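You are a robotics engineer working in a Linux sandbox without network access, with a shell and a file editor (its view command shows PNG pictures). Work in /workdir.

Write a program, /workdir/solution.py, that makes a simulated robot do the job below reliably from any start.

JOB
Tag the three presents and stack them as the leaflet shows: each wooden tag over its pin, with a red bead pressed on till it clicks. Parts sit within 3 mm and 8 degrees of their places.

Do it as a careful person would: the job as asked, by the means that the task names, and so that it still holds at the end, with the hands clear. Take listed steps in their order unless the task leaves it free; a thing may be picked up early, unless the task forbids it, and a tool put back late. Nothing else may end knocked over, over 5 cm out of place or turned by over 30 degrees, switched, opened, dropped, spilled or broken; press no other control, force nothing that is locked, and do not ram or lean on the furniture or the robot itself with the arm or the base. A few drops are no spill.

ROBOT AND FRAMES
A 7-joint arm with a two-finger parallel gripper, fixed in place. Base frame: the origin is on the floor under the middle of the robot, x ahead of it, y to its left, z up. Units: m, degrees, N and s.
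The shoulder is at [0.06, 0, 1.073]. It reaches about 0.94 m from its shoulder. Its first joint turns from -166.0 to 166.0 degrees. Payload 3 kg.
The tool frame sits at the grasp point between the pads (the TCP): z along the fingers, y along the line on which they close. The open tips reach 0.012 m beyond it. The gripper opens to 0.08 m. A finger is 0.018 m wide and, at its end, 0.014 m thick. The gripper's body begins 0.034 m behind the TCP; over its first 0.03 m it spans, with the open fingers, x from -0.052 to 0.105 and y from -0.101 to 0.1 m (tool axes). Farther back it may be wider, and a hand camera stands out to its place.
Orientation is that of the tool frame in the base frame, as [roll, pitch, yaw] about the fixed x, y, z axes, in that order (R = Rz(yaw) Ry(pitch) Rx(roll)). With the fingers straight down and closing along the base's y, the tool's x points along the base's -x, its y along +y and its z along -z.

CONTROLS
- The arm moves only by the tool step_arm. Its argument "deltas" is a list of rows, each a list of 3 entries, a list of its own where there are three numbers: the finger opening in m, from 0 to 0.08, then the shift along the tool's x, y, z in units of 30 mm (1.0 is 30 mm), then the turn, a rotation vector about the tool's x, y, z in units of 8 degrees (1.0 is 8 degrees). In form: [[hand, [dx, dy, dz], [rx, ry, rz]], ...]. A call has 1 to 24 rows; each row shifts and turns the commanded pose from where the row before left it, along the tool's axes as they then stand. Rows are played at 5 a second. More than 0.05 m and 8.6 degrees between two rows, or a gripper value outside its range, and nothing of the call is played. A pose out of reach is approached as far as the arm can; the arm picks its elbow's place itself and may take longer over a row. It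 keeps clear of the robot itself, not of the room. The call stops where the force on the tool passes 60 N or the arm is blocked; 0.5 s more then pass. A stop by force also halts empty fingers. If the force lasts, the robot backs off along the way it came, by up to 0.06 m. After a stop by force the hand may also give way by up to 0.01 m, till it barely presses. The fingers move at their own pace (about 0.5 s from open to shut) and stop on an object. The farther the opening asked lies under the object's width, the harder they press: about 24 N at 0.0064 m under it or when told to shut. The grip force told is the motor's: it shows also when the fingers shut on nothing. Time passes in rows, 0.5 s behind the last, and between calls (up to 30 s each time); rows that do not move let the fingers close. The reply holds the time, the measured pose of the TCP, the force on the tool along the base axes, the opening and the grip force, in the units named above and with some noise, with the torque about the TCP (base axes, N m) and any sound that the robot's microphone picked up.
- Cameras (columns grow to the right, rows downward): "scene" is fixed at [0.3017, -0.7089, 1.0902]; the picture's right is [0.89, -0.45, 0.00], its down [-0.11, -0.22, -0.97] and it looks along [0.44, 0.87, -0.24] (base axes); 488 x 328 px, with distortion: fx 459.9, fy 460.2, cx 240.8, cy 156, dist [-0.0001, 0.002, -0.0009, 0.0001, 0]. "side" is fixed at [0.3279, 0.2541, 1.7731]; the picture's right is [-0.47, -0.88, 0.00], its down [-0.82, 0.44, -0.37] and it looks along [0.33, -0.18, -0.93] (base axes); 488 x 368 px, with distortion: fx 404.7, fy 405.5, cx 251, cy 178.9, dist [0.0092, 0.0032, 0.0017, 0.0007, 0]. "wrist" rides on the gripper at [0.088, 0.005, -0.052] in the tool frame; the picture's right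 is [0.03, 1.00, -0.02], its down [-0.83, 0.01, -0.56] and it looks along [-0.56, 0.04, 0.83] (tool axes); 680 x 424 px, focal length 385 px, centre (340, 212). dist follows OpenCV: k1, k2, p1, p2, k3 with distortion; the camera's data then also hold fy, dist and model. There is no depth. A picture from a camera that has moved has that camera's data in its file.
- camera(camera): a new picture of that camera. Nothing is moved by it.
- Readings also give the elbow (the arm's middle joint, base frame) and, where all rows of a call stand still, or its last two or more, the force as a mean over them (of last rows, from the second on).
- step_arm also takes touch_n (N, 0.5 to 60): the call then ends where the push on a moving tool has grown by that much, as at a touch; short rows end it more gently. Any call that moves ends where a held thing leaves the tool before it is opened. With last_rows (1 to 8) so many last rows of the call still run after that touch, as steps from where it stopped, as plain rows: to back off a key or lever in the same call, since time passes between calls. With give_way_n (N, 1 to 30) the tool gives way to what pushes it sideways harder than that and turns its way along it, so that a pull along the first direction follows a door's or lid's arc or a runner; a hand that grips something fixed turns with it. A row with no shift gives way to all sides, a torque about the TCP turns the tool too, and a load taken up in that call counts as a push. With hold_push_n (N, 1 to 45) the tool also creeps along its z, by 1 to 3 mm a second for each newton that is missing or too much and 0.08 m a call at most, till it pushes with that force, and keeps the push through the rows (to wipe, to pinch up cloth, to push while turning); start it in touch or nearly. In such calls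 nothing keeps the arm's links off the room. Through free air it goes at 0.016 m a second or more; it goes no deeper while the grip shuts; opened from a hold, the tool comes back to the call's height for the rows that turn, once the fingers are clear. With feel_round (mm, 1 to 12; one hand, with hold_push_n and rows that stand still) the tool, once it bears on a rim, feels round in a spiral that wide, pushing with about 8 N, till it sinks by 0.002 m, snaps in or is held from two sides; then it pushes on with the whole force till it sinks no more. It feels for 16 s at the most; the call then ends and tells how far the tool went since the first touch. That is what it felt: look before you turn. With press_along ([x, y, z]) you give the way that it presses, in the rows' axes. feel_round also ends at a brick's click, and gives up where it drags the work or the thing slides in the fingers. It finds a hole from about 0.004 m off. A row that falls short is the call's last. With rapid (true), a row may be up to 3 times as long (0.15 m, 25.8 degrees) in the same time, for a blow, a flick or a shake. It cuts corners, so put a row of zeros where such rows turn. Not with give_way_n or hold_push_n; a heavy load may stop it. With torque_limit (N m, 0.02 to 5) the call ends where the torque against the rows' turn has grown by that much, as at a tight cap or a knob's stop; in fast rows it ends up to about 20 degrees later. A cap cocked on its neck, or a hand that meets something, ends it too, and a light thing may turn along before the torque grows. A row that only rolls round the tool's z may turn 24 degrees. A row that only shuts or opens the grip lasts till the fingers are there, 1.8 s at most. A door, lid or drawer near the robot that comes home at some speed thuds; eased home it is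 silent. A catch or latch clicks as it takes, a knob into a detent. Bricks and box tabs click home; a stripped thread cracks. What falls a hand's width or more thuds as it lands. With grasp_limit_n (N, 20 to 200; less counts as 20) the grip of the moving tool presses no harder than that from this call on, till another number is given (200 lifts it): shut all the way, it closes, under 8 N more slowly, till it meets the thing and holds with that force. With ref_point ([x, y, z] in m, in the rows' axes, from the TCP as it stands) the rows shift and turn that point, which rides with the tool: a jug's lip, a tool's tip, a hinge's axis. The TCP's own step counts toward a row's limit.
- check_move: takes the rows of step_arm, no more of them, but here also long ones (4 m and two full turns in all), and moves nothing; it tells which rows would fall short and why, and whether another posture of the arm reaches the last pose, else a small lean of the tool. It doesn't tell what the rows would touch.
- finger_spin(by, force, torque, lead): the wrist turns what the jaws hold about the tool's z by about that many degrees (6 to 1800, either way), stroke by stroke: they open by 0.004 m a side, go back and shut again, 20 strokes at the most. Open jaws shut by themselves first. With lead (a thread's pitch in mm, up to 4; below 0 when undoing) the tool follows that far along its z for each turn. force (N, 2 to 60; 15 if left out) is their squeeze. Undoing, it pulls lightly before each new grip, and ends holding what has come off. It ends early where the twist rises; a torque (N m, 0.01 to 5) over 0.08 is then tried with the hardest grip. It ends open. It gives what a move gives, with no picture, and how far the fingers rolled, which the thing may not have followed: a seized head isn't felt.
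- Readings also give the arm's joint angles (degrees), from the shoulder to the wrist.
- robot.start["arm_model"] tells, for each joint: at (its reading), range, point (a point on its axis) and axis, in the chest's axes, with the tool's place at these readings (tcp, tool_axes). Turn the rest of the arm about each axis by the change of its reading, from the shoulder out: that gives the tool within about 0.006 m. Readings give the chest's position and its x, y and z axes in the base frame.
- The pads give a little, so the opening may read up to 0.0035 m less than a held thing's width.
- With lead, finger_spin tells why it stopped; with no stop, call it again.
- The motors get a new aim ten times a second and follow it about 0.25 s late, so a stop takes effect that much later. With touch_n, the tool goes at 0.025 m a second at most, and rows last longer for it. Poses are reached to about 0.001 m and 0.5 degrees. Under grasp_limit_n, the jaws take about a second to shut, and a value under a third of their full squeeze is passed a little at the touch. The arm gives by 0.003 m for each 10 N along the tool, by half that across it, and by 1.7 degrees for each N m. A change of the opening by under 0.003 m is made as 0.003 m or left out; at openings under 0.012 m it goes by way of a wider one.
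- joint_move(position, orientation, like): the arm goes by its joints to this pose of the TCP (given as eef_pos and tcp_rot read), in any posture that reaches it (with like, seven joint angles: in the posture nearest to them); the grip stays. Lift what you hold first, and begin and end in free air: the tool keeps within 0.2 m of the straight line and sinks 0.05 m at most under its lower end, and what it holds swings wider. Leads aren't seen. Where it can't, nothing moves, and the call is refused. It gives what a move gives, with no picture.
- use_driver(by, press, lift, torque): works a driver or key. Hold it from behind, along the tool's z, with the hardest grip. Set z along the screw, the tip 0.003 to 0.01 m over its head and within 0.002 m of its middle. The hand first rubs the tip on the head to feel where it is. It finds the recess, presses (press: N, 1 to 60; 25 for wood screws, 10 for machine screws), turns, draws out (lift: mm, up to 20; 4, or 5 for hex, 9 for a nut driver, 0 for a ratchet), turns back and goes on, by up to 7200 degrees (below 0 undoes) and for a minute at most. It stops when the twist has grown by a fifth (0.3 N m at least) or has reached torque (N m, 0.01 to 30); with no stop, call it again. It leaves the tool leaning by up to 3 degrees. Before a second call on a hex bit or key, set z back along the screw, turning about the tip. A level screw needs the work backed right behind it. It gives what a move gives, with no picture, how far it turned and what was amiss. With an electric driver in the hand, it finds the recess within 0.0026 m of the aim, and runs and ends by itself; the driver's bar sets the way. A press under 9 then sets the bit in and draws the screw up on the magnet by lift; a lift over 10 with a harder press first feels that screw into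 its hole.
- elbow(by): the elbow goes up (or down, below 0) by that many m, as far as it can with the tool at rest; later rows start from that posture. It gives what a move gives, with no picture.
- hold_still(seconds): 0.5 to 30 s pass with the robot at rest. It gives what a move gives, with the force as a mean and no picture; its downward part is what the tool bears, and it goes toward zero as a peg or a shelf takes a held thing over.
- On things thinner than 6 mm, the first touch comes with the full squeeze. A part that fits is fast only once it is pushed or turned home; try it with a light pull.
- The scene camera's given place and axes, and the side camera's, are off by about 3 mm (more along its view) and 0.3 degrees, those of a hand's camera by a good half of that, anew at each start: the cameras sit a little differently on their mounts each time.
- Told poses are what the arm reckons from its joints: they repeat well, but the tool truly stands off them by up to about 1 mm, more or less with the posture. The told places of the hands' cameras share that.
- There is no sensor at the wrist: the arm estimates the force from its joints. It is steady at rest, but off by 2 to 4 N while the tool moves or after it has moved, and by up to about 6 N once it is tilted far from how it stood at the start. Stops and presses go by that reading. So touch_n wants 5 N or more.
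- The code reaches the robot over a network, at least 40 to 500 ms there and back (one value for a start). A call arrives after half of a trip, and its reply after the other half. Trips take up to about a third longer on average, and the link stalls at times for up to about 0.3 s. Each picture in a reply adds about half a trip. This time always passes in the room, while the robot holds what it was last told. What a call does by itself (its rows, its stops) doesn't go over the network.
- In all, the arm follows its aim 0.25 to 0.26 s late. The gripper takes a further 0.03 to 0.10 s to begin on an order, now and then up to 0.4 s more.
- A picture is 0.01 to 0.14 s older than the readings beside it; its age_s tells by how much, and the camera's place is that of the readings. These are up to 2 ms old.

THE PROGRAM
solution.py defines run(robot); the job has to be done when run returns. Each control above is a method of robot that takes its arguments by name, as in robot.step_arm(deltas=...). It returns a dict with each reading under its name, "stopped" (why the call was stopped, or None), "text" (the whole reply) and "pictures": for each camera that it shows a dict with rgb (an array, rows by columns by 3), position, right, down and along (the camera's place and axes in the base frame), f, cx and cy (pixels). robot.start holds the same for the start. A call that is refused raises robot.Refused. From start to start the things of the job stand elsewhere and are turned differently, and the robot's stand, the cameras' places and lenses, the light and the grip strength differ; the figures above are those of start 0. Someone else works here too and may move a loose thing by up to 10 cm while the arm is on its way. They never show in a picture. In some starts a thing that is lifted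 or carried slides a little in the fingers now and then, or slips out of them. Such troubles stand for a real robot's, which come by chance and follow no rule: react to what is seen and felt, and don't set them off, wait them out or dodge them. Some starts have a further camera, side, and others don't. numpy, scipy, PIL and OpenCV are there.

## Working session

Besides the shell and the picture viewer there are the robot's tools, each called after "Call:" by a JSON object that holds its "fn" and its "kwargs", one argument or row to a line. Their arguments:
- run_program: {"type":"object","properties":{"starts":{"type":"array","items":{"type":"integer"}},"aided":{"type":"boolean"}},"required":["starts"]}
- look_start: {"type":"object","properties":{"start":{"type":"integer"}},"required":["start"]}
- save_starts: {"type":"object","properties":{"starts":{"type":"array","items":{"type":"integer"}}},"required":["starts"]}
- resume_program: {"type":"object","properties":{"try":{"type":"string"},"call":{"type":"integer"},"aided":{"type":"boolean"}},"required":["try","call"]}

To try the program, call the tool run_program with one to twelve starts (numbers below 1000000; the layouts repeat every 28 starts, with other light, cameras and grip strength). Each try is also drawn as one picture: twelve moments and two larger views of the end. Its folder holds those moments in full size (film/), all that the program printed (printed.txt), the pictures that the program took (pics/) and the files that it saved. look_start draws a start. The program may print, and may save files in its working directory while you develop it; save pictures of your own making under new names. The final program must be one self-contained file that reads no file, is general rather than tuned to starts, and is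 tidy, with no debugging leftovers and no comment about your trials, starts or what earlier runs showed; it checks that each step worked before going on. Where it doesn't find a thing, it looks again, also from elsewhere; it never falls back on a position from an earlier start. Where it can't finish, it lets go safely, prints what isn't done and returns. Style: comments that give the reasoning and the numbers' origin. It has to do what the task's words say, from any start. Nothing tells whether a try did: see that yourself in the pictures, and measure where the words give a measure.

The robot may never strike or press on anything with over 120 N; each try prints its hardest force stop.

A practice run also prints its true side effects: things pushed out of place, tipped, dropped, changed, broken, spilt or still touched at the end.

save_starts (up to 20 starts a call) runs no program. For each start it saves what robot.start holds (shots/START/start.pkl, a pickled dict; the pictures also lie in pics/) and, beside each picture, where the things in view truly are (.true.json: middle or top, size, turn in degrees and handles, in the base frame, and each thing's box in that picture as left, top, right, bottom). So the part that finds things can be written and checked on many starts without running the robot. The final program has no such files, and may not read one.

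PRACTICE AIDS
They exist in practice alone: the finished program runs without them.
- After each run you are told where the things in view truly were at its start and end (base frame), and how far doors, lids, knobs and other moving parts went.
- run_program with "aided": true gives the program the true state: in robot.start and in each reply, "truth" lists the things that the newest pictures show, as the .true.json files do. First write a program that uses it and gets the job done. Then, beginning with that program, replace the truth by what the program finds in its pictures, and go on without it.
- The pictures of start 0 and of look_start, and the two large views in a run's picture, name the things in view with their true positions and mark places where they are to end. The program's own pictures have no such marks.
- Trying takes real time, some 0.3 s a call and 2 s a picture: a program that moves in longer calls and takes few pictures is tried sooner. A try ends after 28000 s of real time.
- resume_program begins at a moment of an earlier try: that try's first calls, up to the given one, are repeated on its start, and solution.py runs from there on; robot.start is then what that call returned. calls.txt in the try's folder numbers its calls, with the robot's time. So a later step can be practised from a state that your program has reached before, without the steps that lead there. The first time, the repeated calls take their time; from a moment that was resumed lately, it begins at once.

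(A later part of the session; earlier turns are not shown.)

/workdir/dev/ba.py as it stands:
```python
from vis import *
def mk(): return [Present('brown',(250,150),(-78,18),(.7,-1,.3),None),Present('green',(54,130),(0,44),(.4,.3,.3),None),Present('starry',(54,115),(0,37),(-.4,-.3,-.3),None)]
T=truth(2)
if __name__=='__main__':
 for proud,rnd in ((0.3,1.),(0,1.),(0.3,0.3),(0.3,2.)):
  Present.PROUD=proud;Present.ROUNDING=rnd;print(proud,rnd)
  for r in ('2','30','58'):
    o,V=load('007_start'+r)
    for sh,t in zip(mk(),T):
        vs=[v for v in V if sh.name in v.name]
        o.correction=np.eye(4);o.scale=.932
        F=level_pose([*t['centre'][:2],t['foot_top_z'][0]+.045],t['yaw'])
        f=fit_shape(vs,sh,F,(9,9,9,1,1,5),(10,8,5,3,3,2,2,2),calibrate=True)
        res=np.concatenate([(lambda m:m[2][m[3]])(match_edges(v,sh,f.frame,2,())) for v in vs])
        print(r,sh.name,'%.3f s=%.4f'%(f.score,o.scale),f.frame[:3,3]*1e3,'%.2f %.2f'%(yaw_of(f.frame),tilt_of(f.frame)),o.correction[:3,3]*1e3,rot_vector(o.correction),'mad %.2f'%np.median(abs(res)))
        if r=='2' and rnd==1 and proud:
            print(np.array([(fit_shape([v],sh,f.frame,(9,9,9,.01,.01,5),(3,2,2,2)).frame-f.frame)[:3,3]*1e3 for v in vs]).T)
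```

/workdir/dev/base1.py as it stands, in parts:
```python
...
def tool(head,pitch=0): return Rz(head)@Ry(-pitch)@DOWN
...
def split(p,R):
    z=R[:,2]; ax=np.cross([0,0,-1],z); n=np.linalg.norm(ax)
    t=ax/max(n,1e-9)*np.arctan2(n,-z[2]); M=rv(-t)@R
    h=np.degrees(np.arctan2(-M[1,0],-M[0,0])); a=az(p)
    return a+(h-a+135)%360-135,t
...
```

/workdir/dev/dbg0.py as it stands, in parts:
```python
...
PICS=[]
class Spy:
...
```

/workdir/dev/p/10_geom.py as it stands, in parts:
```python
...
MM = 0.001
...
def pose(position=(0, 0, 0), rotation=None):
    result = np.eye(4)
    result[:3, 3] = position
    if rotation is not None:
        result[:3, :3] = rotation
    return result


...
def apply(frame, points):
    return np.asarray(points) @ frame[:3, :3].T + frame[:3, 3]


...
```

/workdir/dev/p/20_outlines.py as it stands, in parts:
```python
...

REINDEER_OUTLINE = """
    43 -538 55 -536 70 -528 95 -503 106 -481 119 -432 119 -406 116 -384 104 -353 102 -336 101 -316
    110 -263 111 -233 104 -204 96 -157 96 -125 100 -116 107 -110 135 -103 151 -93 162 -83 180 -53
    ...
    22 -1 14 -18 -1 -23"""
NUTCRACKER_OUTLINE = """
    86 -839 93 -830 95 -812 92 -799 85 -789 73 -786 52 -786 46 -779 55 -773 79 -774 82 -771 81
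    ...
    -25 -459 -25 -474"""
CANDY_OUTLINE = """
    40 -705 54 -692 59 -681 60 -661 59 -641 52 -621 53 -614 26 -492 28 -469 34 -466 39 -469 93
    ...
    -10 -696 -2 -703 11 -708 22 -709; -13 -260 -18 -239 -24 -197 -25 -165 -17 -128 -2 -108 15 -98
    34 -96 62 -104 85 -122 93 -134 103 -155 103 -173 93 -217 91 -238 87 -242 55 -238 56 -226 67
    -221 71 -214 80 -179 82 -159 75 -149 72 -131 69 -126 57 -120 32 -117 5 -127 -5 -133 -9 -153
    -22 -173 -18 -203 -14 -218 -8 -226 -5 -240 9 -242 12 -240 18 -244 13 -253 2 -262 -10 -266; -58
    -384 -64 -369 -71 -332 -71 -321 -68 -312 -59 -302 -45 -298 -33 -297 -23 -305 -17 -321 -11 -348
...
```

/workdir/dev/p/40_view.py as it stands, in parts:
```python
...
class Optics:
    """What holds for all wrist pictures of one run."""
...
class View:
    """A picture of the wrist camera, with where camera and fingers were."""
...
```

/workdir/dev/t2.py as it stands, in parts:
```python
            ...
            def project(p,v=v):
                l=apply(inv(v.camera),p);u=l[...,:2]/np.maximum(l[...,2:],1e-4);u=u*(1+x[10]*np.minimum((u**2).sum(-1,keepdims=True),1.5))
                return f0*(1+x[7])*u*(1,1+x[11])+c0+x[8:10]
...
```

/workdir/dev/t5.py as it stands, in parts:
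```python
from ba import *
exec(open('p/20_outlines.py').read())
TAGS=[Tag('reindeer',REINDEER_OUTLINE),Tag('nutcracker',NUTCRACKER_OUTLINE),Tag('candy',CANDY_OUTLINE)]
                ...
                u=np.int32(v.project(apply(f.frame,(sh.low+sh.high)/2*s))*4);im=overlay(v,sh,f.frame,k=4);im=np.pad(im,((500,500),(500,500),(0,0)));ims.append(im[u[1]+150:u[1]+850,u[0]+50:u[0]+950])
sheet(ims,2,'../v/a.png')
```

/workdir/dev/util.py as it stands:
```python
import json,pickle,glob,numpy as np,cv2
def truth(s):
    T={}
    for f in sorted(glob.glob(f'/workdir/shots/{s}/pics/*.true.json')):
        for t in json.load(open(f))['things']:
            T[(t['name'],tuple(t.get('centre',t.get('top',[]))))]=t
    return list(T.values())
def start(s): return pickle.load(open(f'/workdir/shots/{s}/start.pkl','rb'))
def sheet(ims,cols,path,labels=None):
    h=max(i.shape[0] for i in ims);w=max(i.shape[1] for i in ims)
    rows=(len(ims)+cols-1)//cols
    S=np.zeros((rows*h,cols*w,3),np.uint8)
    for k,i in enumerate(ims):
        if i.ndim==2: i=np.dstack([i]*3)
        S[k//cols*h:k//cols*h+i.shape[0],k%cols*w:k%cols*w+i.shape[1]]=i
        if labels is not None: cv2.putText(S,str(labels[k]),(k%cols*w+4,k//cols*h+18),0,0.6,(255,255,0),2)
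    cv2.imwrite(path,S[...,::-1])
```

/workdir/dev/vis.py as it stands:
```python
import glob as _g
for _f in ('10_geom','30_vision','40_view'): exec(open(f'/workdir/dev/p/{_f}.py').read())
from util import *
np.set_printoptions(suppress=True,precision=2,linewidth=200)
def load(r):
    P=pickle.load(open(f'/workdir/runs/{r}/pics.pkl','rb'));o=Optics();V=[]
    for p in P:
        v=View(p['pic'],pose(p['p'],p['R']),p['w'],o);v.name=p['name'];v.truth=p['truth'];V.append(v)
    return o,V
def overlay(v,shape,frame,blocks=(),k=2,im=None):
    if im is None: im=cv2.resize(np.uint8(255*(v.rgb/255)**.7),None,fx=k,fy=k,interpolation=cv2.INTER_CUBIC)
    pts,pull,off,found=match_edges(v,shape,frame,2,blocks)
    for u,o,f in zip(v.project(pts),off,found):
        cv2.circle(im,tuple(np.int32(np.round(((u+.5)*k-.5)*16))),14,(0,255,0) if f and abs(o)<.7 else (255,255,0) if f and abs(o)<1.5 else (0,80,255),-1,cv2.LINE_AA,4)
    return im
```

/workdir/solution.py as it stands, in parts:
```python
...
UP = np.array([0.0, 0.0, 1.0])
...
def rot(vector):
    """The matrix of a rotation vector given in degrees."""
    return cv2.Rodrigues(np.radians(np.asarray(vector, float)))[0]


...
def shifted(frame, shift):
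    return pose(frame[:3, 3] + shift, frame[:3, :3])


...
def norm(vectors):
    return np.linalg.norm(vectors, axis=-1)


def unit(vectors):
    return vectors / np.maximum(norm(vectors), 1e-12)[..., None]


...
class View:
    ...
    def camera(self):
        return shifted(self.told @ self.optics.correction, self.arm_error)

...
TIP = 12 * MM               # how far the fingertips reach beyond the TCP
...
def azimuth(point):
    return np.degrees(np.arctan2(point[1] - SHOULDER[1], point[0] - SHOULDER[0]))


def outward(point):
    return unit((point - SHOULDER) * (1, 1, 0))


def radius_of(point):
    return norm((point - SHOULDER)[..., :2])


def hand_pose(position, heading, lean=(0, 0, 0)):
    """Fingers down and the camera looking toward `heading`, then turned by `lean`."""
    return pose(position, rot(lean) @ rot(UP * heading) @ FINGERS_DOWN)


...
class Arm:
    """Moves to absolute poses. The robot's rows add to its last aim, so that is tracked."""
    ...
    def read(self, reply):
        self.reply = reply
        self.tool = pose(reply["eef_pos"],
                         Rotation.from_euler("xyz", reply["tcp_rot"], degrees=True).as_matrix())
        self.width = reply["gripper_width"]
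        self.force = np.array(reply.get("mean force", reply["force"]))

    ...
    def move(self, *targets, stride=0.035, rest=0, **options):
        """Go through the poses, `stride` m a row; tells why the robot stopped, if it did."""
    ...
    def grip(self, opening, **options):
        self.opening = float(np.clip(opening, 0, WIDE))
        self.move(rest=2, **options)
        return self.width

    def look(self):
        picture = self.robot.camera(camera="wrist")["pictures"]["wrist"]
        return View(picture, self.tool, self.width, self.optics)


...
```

View /workdir/v/a.png

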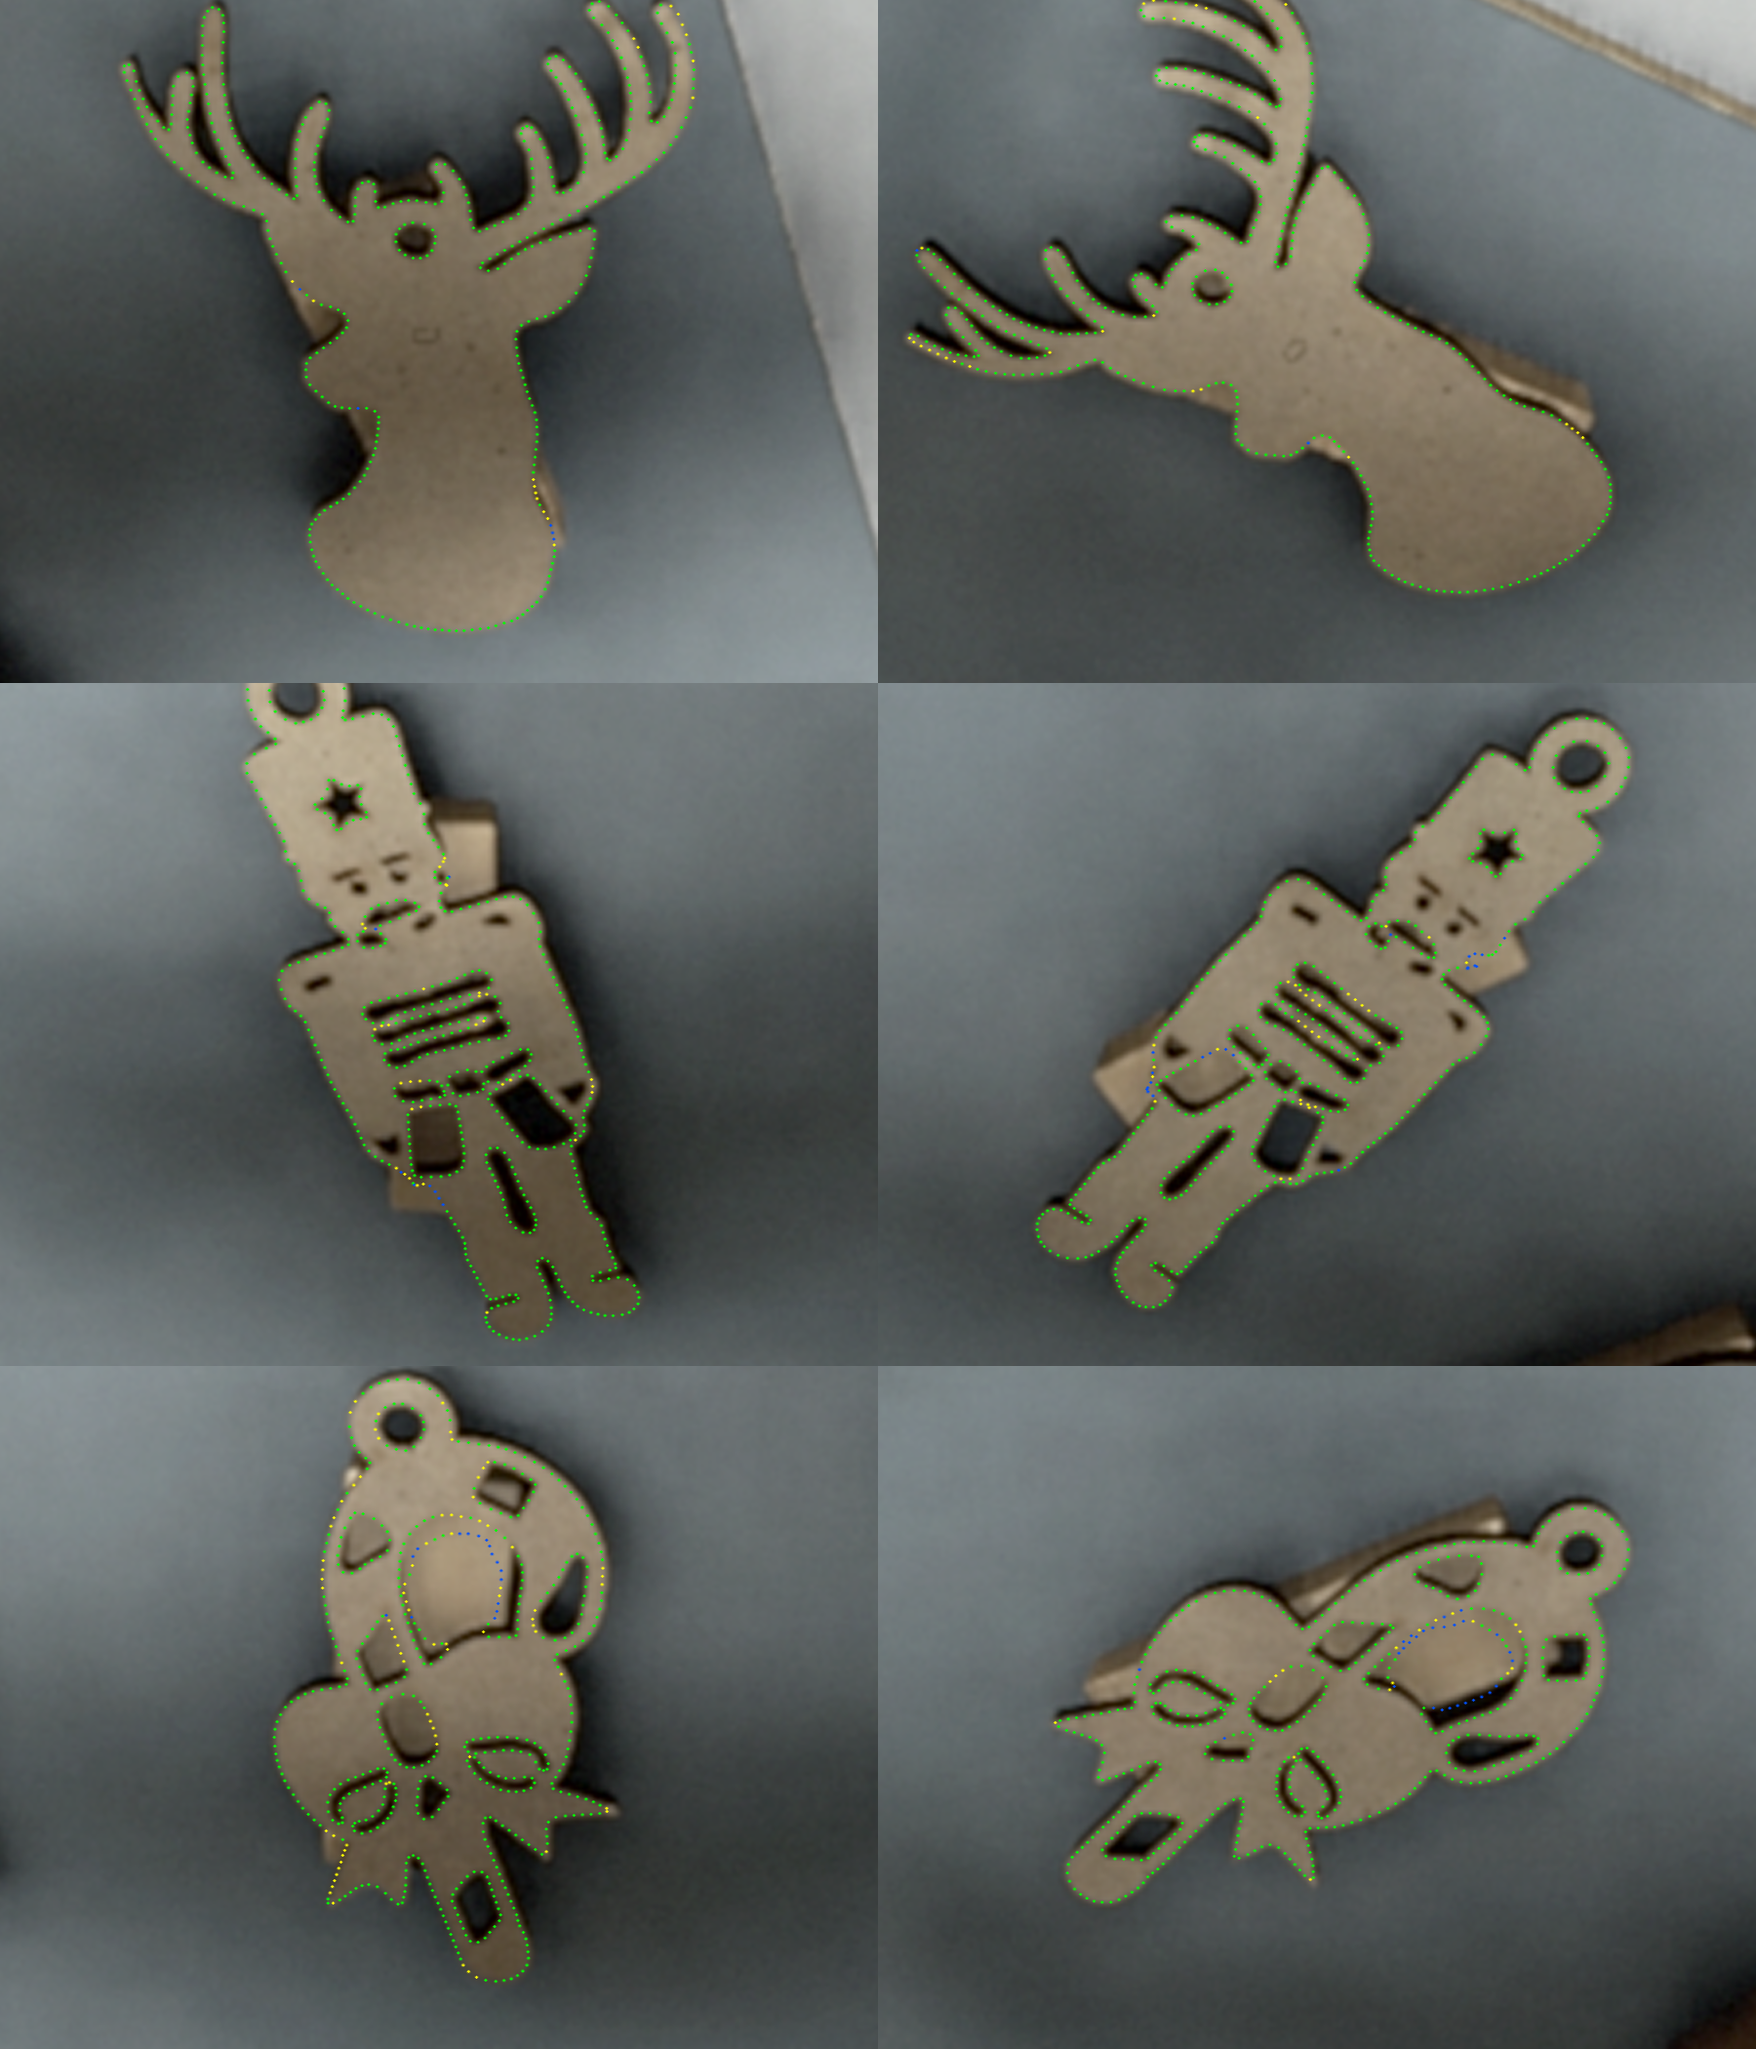

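```bash
cd /workdir/dev; python - <<'E'
import re,textwrap
src=open('p/20_outlines.py').read();d={};exec(src,d)
c=' '.join(d['CANDY_OUTLINE'].split())
a=c.index('55 -238 56 -226');b=c.index('18 -244 13 -253')
d['CANDY_OUTLINE']=c[:a]+'55 -238 '+c[b:]
n=' '.join(d['NUTCRACKER_OUTLINE'].split())
d['NUTCRACKER_OUTLINE']=n.replace('61 -238 71 -233 72 -222 67 -234 64 -235 57 -227 58 -220 62 -215 71 -212 73 -207 76 -206','61 -238 58 -220 71 -208 76 -198').replace('-111 -562 -105 -563 -105 -577 -102 -579 -104 -582','-104 -578')
out=src[:src.index('REINDEER_OUTLINE')]
for k in ('REINDEER','NUTCRACKER','CANDY'):
    out+=k+'_OUTLINE = """\n'+textwrap.fill(' '.join(d[k+'_OUTLINE'].split()),96,initial_indent='    ',subsequent_indent='    ',break_on_hyphens=False)+'"""\n'
open('p/20_outlines.py','w').write(out+'\n\n')
E
cat > e3.py <<'E'
def run(robot):
  try:
    r=Spy(robot);a=Arm(r)
    def tr(n): print('  truth',[(x['name'],x['centre'],x['yaw'],x['tilt'],x['foot_top_z']) for x in r.truth if any(k in x['name'] for k in n.split()) and x['centre'][2]>.76])
    a.grip(0)
    G=hand_pose((.706,.094,.808+TIP),185);a.move(shifted(G,UP*.005),stride=.01)
    a.move(shifted(G,-UP*.004),stride=.001,touch_n=6)
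    for k in range(10):
        a.move(shifted(a.aim,-UP*.002),rest=2)
        if a.force[2]>48 or 'click' in a.reply['text']: print(a.reply['text']);break
    a.look();tr('bead brown rein');a.move(shifted(G,UP*.08));a.look();tr('bead brown rein')
    G=hand_pose((.633,.065,.850+TIP),95);a.move(shifted(G,UP*.04));a.move(shifted(G,UP*.002),stride=.01)
    for f in (15,30,45):
        a.move(rest=6,hold_push_n=f);a.aim=a.tool;print(a.reply['text']);a.look();tr('bead green')
    a.move(shifted(G,UP*.08));a.look();tr('bead green')
  finally: pickle.dump(PICS,open('pics.pkl','wb'))
E
cat p/[1-5]*.py dbg0.py e3.py > ../solution.py
```

```text
(no output)
```

Call:
{"fn": "resume_program", "kwargs": {
  "try": "009_start0",
  "call": 192,
  "aided": true
}}

```text
start 0: the program ran to its end; ended at 280 s after 26 calls; force stops 0; side effects: none; picture: runs/010_start0/film.png
truly, at the start (base frame, m): big brown present middle [0.661, 0.105, 0.772], turned -175.0 degrees; slim green present middle [0.641, 0.31, 0.772], turned 40.0 degrees; starry present middle [0.77, 0.433, 0.772], turned -6.0 degrees; reindeer tag middle [0.758, -0.227, 0.754], turned -84.0 degrees; nutcracker tag middle [0.751, -0.148, 0.754], turned -90.0 degrees; candy cane tag middle [0.751, -0.082, 0.754], turned -89.0 degrees; red bead middle [0.644, -0.218, 0.753], turned 16.0 degrees; red bead middle [0.572, -0.1, 0.753], turned 144.0 degrees; red bead middle [0.635, -0.126, 0.753], turned 122.0 degrees
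truly, at the end (base frame, m): big brown present middle [0.635, 0.107, 0.772], turned -176.0 degrees; slim green present middle [0.634, 0.106, 0.815], turned -173.0 degrees; starry present middle [0.771, 0.433, 0.772], turned -6.0 degrees; reindeer tag middle [0.706, 0.107, 0.789], turned -176.0 degrees; nutcracker tag middle [0.636, 0.109, 0.831], turned -174.0 degrees; candy cane tag middle [0.752, -0.082, 0.754], turned -89.0 degrees; red bead middle [0.645, -0.218, 0.753], turned 16.0 degrees; red bead middle [0.708, 0.095, 0.8], turned -40.0 degrees; red bead middle [0.638, 0.065, 0.841], turned -156.0 degrees; tagging board middle [0.692, 0.085, 0.745], turned -90.0 degrees; tagging leaflet middle [1.003, 0.184, 0.87], turned -89.0 degrees
force: 16.4
joint angles: [31.2, 25.2, -24.7, 121.0, 17.8, 37.1, -101.0]
elbow: [0.251, 0.0751, 1.3271]
joints allow a turn about the tool's z of: [250.0, -160.0]
chest position: [-0.0004, -0.0001, 1.0731]
chest axes: [[1.0, 0.0, 0.0004], [0.0, 1.0, 0.0001], [-0.0004, -0.0001, 1.0]]
   #20 pic 2
  truth [('slim green present', [0.632, 0.106, 0.814], -174.0, 0, [0.787, 0.841]), ('red bead', [0.708, 0.094, 0.8], -40.0, 0, [0.792, 0.808]), ('red bead', [0.636, 0.065, 0.842], -156.0, 0, [0.834, 0.849])]
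   #21 275.9 step_ n=6 {'hold_push_n': 30} [634.7  65.  861. ] F [-5.03, 1.23, 28.32] w 0.0 16.8 q [31, 25, -24, 121, 18, 37, -101]  
t: 275.9
eef_pos: [0.6347, 0.065, 0.861]
tcp_rot: [-179.5, 0.5, -84.7]
force: [-4.5, 1.0, 30.3]
mean force: [-5.03, 1.23, 28.32]
moment: [-0.25, 0.03, -0.01]
gripper_width: 0.0
grasp_force: 16.8
joint angles: [30.9, 25.3, -24.4, 121.0, 17.9, 36.6, -101.2]
elbow: [0.252, 0.075, 1.3269]
joints allow a turn about the tool's z of: [250.0, -160.0]
chest position: [-0.0007, -0.0002, 1.0731]
chest axes: [[1.0, 0.0, 0.0007], [0.0, 1.0, 0.0001], [-0.0007, -0.0001, 1.0]]
   #22 pic 3
  truth [('slim green present', [0.633, 0.106, 0.814], -174.0, 0, [0.787, 0.841]), ('red bead', [0.708, 0.094, 0.8], -40.0, 0, [0.792, 0.808]), ('red bead', [0.638, 0.065, 0.842], -156.0, 1, [0.834, 0.849])]
   #23 278.1 step_ n=6 {'hold_push_n': 45} [636.3  64.9 860. ] F [-6.88, 1.25, 42.36] w 0.0 17.1 q [31, 26, -24, 121, 18, 36, -102]  {'heard': 'snap'}
t: 278.1
eef_pos: [0.6363, 0.0649, 0.86]
tcp_rot: [-179.1, 0.5, -84.7]
force: [-6.4, 1.3, 44.3]
mean force: [-6.88, 1.25, 42.36]
moment: [-0.28, 0.0, 0.0]
gripper_width: 0.0
grasp_force: 17.1
joint angles: [30.6, 25.5, -24.1, 120.9, 18.2, 36.0, -101.5]
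elbow: [0.253, 0.0749, 1.3261]
joints allow a turn about the tool's z of: [250.0, -160.0]
chest position: [-0.001, -0.0002, 1.0731]
chest axes: [[1.0, 0.0, 0.001], [0.0, 1.0, 0.0001], [-0.001, -0.0001, 1.0]]
heard: snap
   #24 pic 4
  truth [('slim green present', [0.634, 0.106, 0.814], -173.0, 0, [0.787, 0.841]), ('red bead', [0.708, 0.094, 0.8], -40.0, 0, [0.792, 0.808]), ('red bead', [0.639, 0.065, 0.84], -156.0, 3, [0.832, 0.848])]
   #25 279.6 step_ n=3  [630.2  65.5 920.4] F [1.1, 1.7, 1.9] w 0.0 17.1 q [33, 18, -27, 121, 11, 45, -96]  
   #26 pic 5
  truth [('slim green present', [0.634, 0.106, 0.815], -173.0, 0, [0.788, 0.841]), ('red bead', [0.708, 0.095, 0.8], -40.0, 0, [0.792, 0.808]), ('red bead', [0.638, 0.065, 0.841], -156.0, 0, [0.833, 0.848])]
```

```bash
cd /workdir; grep -E '^ +#|truth|heard' runs/010_start0/printed.txt | sed -e 's/ q \[[^]]*\]//' | cut -c1-260
```

```text
   #1 247.7 step_ n=2  [704.5  94.7 879.1] F [0.34, 1.67, 0.42] w 0.0 16.7  
   #2 249.6 step_ n=6  [705.8  94.  824.7] F [1.9, 0.1, -0.7] w 0.0 17.2  
   #3 252.2 step_ n=10 {'touch_n': 6} [705.9  94.3 819.8] F [1.0, -0.1, 0.6] w 0.0 16.7 stopped in row 9: the force on the tool changed by as much as was asked; the commanded pose now lies on the row's line, as far along as the tool got {'stopped in row 9': "t
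   #4 253.5 step_ n=3  [706.   94.2 819.8] F [-0.2, -0.37, 3.76] w 0.0 16.9  
   #5 254.8 step_ n=3  [706.2  94.1 819.7] F [-2.0, -0.64, 7.64] w 0.0 16.6  
   #6 256.2 step_ n=3  [706.6  94.1 819.8] F [-2.9, -0.68, 11.13] w 0.0 17.2  
   #7 257.5 step_ n=3  [706.8  94.2 819.7] F [-3.14, -1.53, 14.51] w 0.0 17.0  
   #8 258.8 step_ n=3  [706.9  94.2 819.6] F [-3.8, -0.55, 17.98] w 0.0 17.1  
   #9 260.1 step_ n=3  [707.3  94.3 819.6] F [-4.87, -0.57, 21.56] w 0.0 16.9  
   #10 261.4 step_ n=3  [708.3  94.3 819.5] F [-5.25, -0.6, 24.49] w 0.0 16.9  
   #11 262.7 step_ n=3  [708.7  94.4 819.3] F [-5.01, -1.42, 26.17] w 0.0 16.5  
   #12 264.0 step_ n=3  [708.7  94.3 819. ] F [-4.37, -0.59, 29.52] w 0.0 17.1  
   #13 265.3 step_ n=3  [708.9  94.3 818.9] F [-5.06, -0.9, 33.03] w 0.0 17.3  
   #14 pic 0
  truth [('big brown present', [0.634, 0.107, 0.772], -176.0, 0, [0.746, 0.799]), ('reindeer tag', [0.706, 0.107, 0.789], -176.0, 0, [0.788, 0.79]), ('red bead', [0.709, 0.094, 0.799], -41.0, 5, [0.791, 0.808]), ('red bead', [0.636, 0.065, 0.842], -156.0, 0, [
   #15 266.9 step_ n=3  [704.1  94.1 880.4] F [0.8, 0.6, -1.0] w 0.0 16.8  
   #16 pic 1
  truth [('big brown present', [0.634, 0.107, 0.772], -176.0, 0, [0.746, 0.799]), ('reindeer tag', [0.706, 0.107, 0.789], -176.0, 0, [0.788, 0.79]), ('red bead', [0.708, 0.094, 0.8], -40.0, 0, [0.792, 0.808]), ('red bead', [0.636, 0.065, 0.842], -156.0, 0, [0.
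   #17 270.2 step_ n=12  [633.2  65.3 902.5] F [2.7, 2.3, 1.1] w 0.0 17.0  
   #18 271.8 step_ n=4  [633.   64.6 864.3] F [-0.2, 2.5, 2.0] w 0.0 16.5  
   #19 273.6 step_ n=6 {'hold_push_n': 15} [633.7  65.  861.6] F [-2.12, 1.15, 12.26] w 0.0 16.4  
   #20 pic 2
  truth [('slim green present', [0.632, 0.106, 0.814], -174.0, 0, [0.787, 0.841]), ('red bead', [0.708, 0.094, 0.8], -40.0, 0, [0.792, 0.808]), ('red bead', [0.636, 0.065, 0.842], -156.0, 0, [0.834, 0.849])]
   #21 275.9 step_ n=6 {'hold_push_n': 30} [634.7  65.  861. ] F [-5.03, 1.23, 28.32] w 0.0 16.8  
   #22 pic 3
  truth [('slim green present', [0.633, 0.106, 0.814], -174.0, 0, [0.787, 0.841]), ('red bead', [0.708, 0.094, 0.8], -40.0, 0, [0.792, 0.808]), ('red bead', [0.638, 0.065, 0.842], -156.0, 1, [0.834, 0.849])]
   #23 278.1 step_ n=6 {'hold_push_n': 45} [636.3  64.9 860. ] F [-6.88, 1.25, 42.36] w 0.0 17.1  {'heard': 'snap'}
heard: snap
   #24 pic 4
  truth [('slim green present', [0.634, 0.106, 0.814], -173.0, 0, [0.787, 0.841]), ('red bead', [0.708, 0.094, 0.8], -40.0, 0, [0.792, 0.808]), ('red bead', [0.639, 0.065, 0.84], -156.0, 3, [0.832, 0.848])]
   #25 279.6 step_ n=3  [630.2  65.5 920.4] F [1.1, 1.7, 1.9] w 0.0 17.1  
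   #26 pic 5
  truth [('slim green present', [0.634, 0.106, 0.815], -173.0, 0, [0.788, 0.841]), ('red bead', [0.708, 0.095, 0.8], -40.0, 0, [0.792, 0.808]), ('red bead', [0.638, 0.065, 0.841], -156.0, 0, [0.833, 0.848])]
```

```bash
cd /workdir/dev; cat > e4.py <<'E'
def run(robot):
    r=Spy(robot);a=Arm(r);c=robot.start['pictures']['scene'];P=np.array(c['position']);d=unit(np.array(c['along'])*(1,1,0));p=P+d*.5;p[2]=P[2]-.05
    h=np.degrees(np.arctan2(d[1],d[0]));a.opening=.03
    for k in (0,-90,90):
        a.move(hand_pose(p,h+k),rest=2);r.camera(camera='scene')
    for pos,h,l in (((.5,0,1.),0,0),((.75,0,1.),0,0),((.6,.3,.95),0,0)):
      for sg in (1,-1):
        az=azimuth(np.array(pos));a.move(hand_pose(pos,az+(170 if sg>0 else -80)))
        for k in range(8):
            o=robot.step_arm(deltas=[[.03,[0,0,0],[0,0,-sg]]]);print(pos,(170 if sg>0 else -80)+sg*8*(k+1),o['joint angles'],o['tcp_rot'],o["joints allow a turn about the tool's z of"],o['stopped'])
        a.read(robot.step_arm(deltas=[[.03,[0,0,0],[0,0,sg]]]*10));a.aim=a.tool
    pickle.dump(PICS,open('pics.pkl','wb'))
E
cat p/[1-5]*.py dbg0.py e4.py > ../solution.py
```

```text
(no output)
```

Call:
{"fn": "run_program", "kwargs": {
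  "starts": [0],
  "aided": true
}}

```text
start 0: the program ran to its end; ended at 124 s after 72 calls; force stops 0; side effects: none; picture: runs/011_start0/film.png
truly, at the start (base frame, m): big brown present middle [0.661, 0.105, 0.772], turned -175.0 degrees; slim green present middle [0.641, 0.31, 0.772], turned 40.0 degrees; starry present middle [0.77, 0.433, 0.772], turned -6.0 degrees; reindeer tag middle [0.758, -0.227, 0.754], turned -84.0 degrees; nutcracker tag middle [0.751, -0.148, 0.754], turned -90.0 degrees; candy cane tag middle [0.751, -0.082, 0.754], turned -89.0 degrees; red bead middle [0.644, -0.218, 0.753], turned 16.0 degrees; red bead middle [0.572, -0.1, 0.753], turned 144.0 degrees; red bead middle [0.635, -0.126, 0.753], turned 122.0 degrees
truly, at the end (base frame, m): big brown present middle [0.661, 0.105, 0.772], turned -175.0 degrees; slim green present middle [0.641, 0.31, 0.772], turned 40.0 degrees; starry present middle [0.77, 0.433, 0.772], turned -6.0 degrees; reindeer tag middle [0.758, -0.227, 0.754], turned -84.0 degrees; nutcracker tag middle [0.751, -0.148, 0.754], turned -90.0 degrees; candy cane tag middle [0.751, -0.082, 0.754], turned -89.0 degrees; red bead middle [0.644, -0.218, 0.753], turned 16.0 degrees; red bead middle [0.572, -0.1, 0.753], turned 144.0 degrees; red bead middle [0.635, -0.126, 0.753], turned 122.0 degrees; tagging board middle [0.691, 0.085, 0.745], turned -90.0 degrees; tagging leaflet middle [1.003, 0.184, 0.87], turned -89.0 degrees
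18.4] [179.9, -0.3, 60.5] [0.0, -350.0] None
(0.75, 0, 1.0) -128 [21.8, 31.1, -27.1, 89.0, 15.6, 63.4, 118.8] [-180.0, -0.4, 52.3] [0.0, -350.0] None
(0.75, 0, 1.0) -136 [37.1, 38.2, -48.5, 88.0, 30.5, 67.4, 118.9] [-179.9, -0.4, 44.0] [0.0, -350.0] None
(0.75, 0, 1.0) -144 [47.7, 49.9, -67.3, 86.8, 47.5, 74.6, 118.8] [179.9, -0.6, 36.2] [0.0, -350.0] None
   #15 90.8 step_ n=24  [649.4 199.1 966.6] F [0.3, 1.9, 1.6] w 29.6 0.1 q [44, 21, -27, 109, 12, 53, -101]  
   #16 94.6 step_ n=12  [598.8 300.8 950.2] F [0.7, 0.8, 2.3] w 29.6 0.0 q [39, 20, -11, 111, 5, 50, -173]  
(0.6, 0.3, 0.95) 178 [37.9, 19.7, -9.4, 110.9, 4.5, 49.6, -181.2] [-179.7, -0.1, 27.3] [330.0, -30.0] None
(0.6, 0.3, 0.95) 186 [38.9, 19.8, -10.4, 111.0, 4.9, 49.7, -189.6] [-179.8, 0.0, 35.4] [340.0, -20.0] None
(0.6, 0.3, 0.95) 194 [37.6, 19.7, -9.0, 110.9, 4.3, 49.7, -197.1] [-179.8, 0.0, 43.4] [350.0, -10.0] None
(0.6, 0.3, 0.95) 202 [36.3, 19.7, -7.7, 110.8, 3.6, 49.8, -204.4] [-179.8, 0.0, 51.1] [350.0, -10.0] None
(0.6, 0.3, 0.95) 210 [24.2, 19.6, 5.2, 110.8, -2.2, 49.8, -208.5] [-179.9, 0.0, 59.1] [360.0, 0.0] None
(0.6, 0.3, 0.95) 218 [0.0, 22.5, 31.2, 110.6, -14.5, 50.7, -208.6] [-179.8, -0.2, 67.2] [340.0, 0.0] None
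(0.6, 0.3, 0.95) 226 [-16.4, 28.9, 50.0, 109.7, -27.2, 53.9, -208.6] [-179.9, -0.1, 75.3] [350.0, -20.0] None
(0.6, 0.3, 0.95) 234 [-26.9, 38.3, 63.9, 108.6, -40.4, 59.5, -208.4] [180.0, 0.0, 83.0] [350.0, -10.0] None
   #17 111.0 step_ n=24  [599.6 300.3 950.5] F [-0.9, 2.1, -0.2] w 29.6 0.0 q [10, 21, 21, 111, -10, 50, 28]  
   #18 113.3 step_ n=8  [599.1 300.1 950.4] F [0.4, 0.4, 1.7] w 29.6 0.2 q [18, 20, 12, 111, -5, 50, 84]  
(0.6, 0.3, 0.95) -88 [18.8, 19.8, 11.0, 110.9, -4.8, 49.7, 91.1] [180.0, 0.0, 121.2] [30.0, -330.0] None
(0.6, 0.3, 0.95) -96 [19.9, 19.8, 9.8, 110.9, -4.3, 49.7, 99.0] [-180.0, 0.0, 113.0] [20.0, -340.0] None
(0.6, 0.3, 0.95) -104 [20.9, 19.7, 8.8, 110.9, -3.8, 49.7, 106.3] [-180.0, 0.0, 105.3] [10.0, -350.0] None
(0.6, 0.3, 0.95) -112 [22.0, 19.6, 7.6, 110.9, -3.2, 49.8, 114.1] [-180.0, 0.0, 97.1] [10.0, -350.0] None
(0.6, 0.3, 0.95) -120 [33.6, 19.4, -4.8, 111.1, 1.8, 49.4, 118.7] [179.8, 0.1, 89.3] [0.0, -360.0] None
(0.6, 0.3, 0.95) -128 [57.4, 22.3, -30.3, 110.8, 14.3, 50.5, 118.4] [179.8, -0.1, 81.4] [0.0, -340.0] None
(0.6, 0.3, 0.95) -136 [74.0, 28.5, -49.3, 109.9, 26.9, 53.7, 118.2] [-180.0, -0.2, 73.5] [20.0, -350.0] None
(0.6, 0.3, 0.95) -144 [85.1, 38.2, -63.7, 108.6, 40.0, 59.1, 119.0] [179.8, 0.0, 65.1] [10.0, -350.0] None
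```

```bash
cd /workdir/dev; grep -E '\) (218|226|234|-128|-136|-144) ' ../runs/011_start0/printed.txt | head -12; cat > t6.py <<'E'
from ba import *
P=pickle.load(open('../runs/011_start0/pics.pkl','rb'));ims=[]
for p in P:
    v=View(p['pic'],pose(p['p'],p['R']),p['w'],Optics());k=3
    im=cv2.resize(v.rgb,None,fx=k,fy=k,interpolation=cv2.INTER_CUBIC)
    ax=0 if abs(v.tool[:3,0]@v.camera[:3,0])>.5 else 1
    for a in range(-120,121,20):
        for z in (12,0,-20,-34,-50,-64,-80,-100,-120):
            q=np.zeros(3);q[ax]=a;q[2]=z;u=np.int32((v.project(apply(v.tool,q*MM))+.5)*k);cv2.circle(im,tuple(u),2,(255,0,0),-1)
            if z==12: cv2.putText(im,str(a),tuple(u+(-12,18)),0,.4,(255,255,0),1)
            if a==120: cv2.putText(im,str(z),tuple(u+(4,4)),0,.4,(255,255,0),1)
    u=np.int32(v.project(v.tool[:3,3])*k);ims.append(im[:u[1]+120,max(0,u[0]-400):u[0]+400])
sheet(ims,2,'../v/a.png')
E
python t6.py
```

```text
(0.5, 0, 1.0) 218 [78.1, -48.2, -72.8, 140.8, -50.4, 67.6, -180.3] [179.8, -0.2, 37.8] [330.0, -30.0] None
(0.5, 0, 1.0) 226 [79.0, -50.4, -73.1, 140.6, -52.1, 69.3, -187.3] [179.8, -0.2, 46.0] [340.0, -30.0] None
(0.5, 0, 1.0) 234 [79.6, -51.9, -73.3, 140.4, -53.1, 70.3, -194.6] [179.8, -0.3, 54.0] [350.0, -20.0] None
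(0.5, 0, 1.0) -128 [-36.8, -16.0, 36.6, 144.2, 12.3, 49.5, 118.7] [180.0, 0.2, 51.9] [0.0, -340.0] None
(0.5, 0, 1.0) -136 [-55.7, -22.3, 55.1, 143.5, 23.1, 52.0, 118.5] [179.9, 0.1, 44.1] [20.0, -340.0] None
(0.5, 0, 1.0) -144 [-66.8, -30.4, 65.1, 142.6, 33.7, 56.4, 118.8] [-179.8, -0.1, 35.8] [20.0, -350.0] None
(0.75, 0, 1.0) 218 [-47.1, 48.7, 65.7, 87.0, -45.7, 73.8, -194.0] [179.7, -0.2, 38.2] [330.0, -20.0] None
(0.75, 0, 1.0) 226 [-47.5, 49.3, 66.6, 86.9, -46.6, 74.3, -201.6] [179.6, -0.2, 46.2] [340.0, -10.0] None
(0.75, 0, 1.0) 234 [-48.3, 51.2, 68.7, 86.7, -48.8, 75.4, -208.5] [179.6, -0.2, 53.9] [350.0, 0.0] None
(0.75, 0, 1.0) -128 [21.8, 31.1, -27.1, 89.0, 15.6, 63.4, 118.8] [-180.0, -0.4, 52.3] [0.0, -350.0] None
(0.75, 0, 1.0) -136 [37.1, 38.2, -48.5, 88.0, 30.5, 67.4, 118.9] [-179.9, -0.4, 44.0] [0.0, -350.0] None
(0.75, 0, 1.0) -144 [47.7, 49.9, -67.3, 86.8, 47.5, 74.6, 118.8] [179.9, -0.6, 36.2] [0.0, -350.0] None
```

View /workdir/v/a.png

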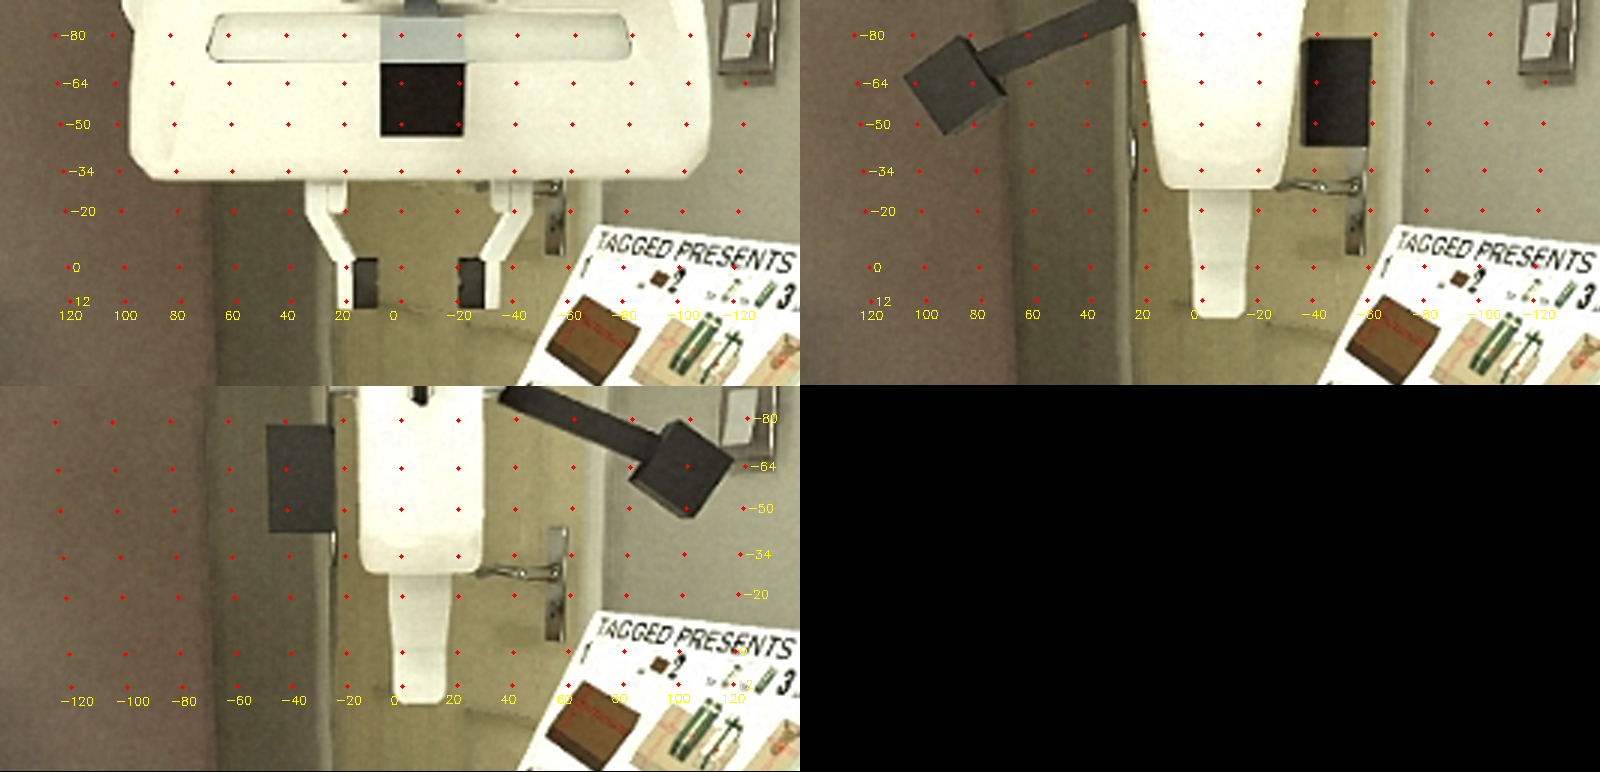

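```bash
cd /workdir/dev; python - <<'E'
from util import *
out=[]
for s in range(40):
    S=start(s);c=S['pictures']['scene'];P=np.array(c['position']);d=np.array(c['along']);T=truth(s)
    pts=np.array([t['centre'] for t in T if any(k in t['name'] for k in ('present',' tag','bead'))]);az=np.degrees(np.arctan2(pts[:,1],pts[:,0]-.06))
    # azimuth on the working circle that lies nearest to the picture's middle column
    A=np.radians(np.arange(-90,121));Q=np.c_[.06+.7*np.cos(A),.7*np.sin(A),A*0+.75]-P;Q/=np.linalg.norm(Q,axis=1)[:,None]
    out.append('%d:[%d %d] h%d s%d'%(s,az.min(),az.max(),np.degrees(A[(Q@d).argmax()]),np.degrees(np.arctan2(S['eef_pos'][1],S['eef_pos'][0]-.06))))
print('  '.join(out))
E
cat > e5.py <<'E'
def run(robot):
  try:
    r=Spy(robot);a=Arm(r);T=robot.start['truth'];B=np.array(T[0]['centre']);assert 'brown' in T[0]['name']
    def see(name,p,h,d,lean=(0,0,0)):
        H=hand_pose((0,0,0),h,lean);c=H@a.mount;ray=c[:3,:3]@unit(np.array([0,-.08,1.]))
        G=shifted(H,p-ray*d-c[:3,3]);G=shifted(G,-outward(G[:3,3])*max(0,radius_of(G[:3,3])-.76))
        a.move(G,rest=1,stride=.045);a.look();PICS[-1]['name']=name
    az=azimuth(B)
    for d in (-36,-12,12,36):
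        see('survey',np.array([.06,0,.75])+rot(UP*(az+d))@(.62,0,0),az+d,.5)
    see('cal',B,az,.3);see('cal',B,az-80,.2);see('cal',B,az+60,.22,rot(UP*(az+60))@(0,18,0));see('cal',B,az+160,.24)
    for t in T[1:]:
        if 'tagging' in t['name']: continue
        p=np.array(t['centre']);see(t['name'],p,azimuth(p),.25)
  finally: pickle.dump(PICS,open('pics.pkl','wb'))
E
cat p/[1-5]*.py dbg0.py e5.py > ../solution.py; df -h /workdir | tail -1
```

```text
0:[-20 31] h17 s45  1:[18 74] h69 s8  2:[30 94] h104 s27  3:[9 63] h43 s51  4:[26 79] h59 s25  5:[18 77] h43 s15  6:[20 71] h56 s60  7:[20 72] h57 s38  8:[18 81] h64 s92  9:[-41 10] h-8 s-68  10:[17 76] h58 s90  11:[35 83] h65 s42  12:[13 68] h32 s26  13:[19 75] h66 s-1  14:[39 91] h76 s14  15:[15 73] h51 s76  16:[15 71] h54 s58  17:[15 66] h59 s13  18:[21 75] h59 s87  19:[17 60] h49 s71  20:[10 65] h48 s31  21:[22 80] h68 s7  22:[8 75] h53 s16  23:[8 59] h49 s3  24:[10 68] h29 s25  25:[-22 33] h8 s-23  26:[3 65] h45 s74  27:[20 76] h59 s0  28:[-20 31] h-3 s-29  29:[18 74] h70 s1  30:[30 94] h96 s55  31:[9 63] h44 s16  32:[26 79] h69 s3  33:[18 77] h78 s-5  34:[20 71] h28 s51  35:[20 72] h57 s75  36:[18 81] h68 s47  37:[-41 10] h4 s24  38:[17 76] h56 s74  39:[35 83] h64 s47
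/dev/vda        252G  2.1G   80G   3% /
```

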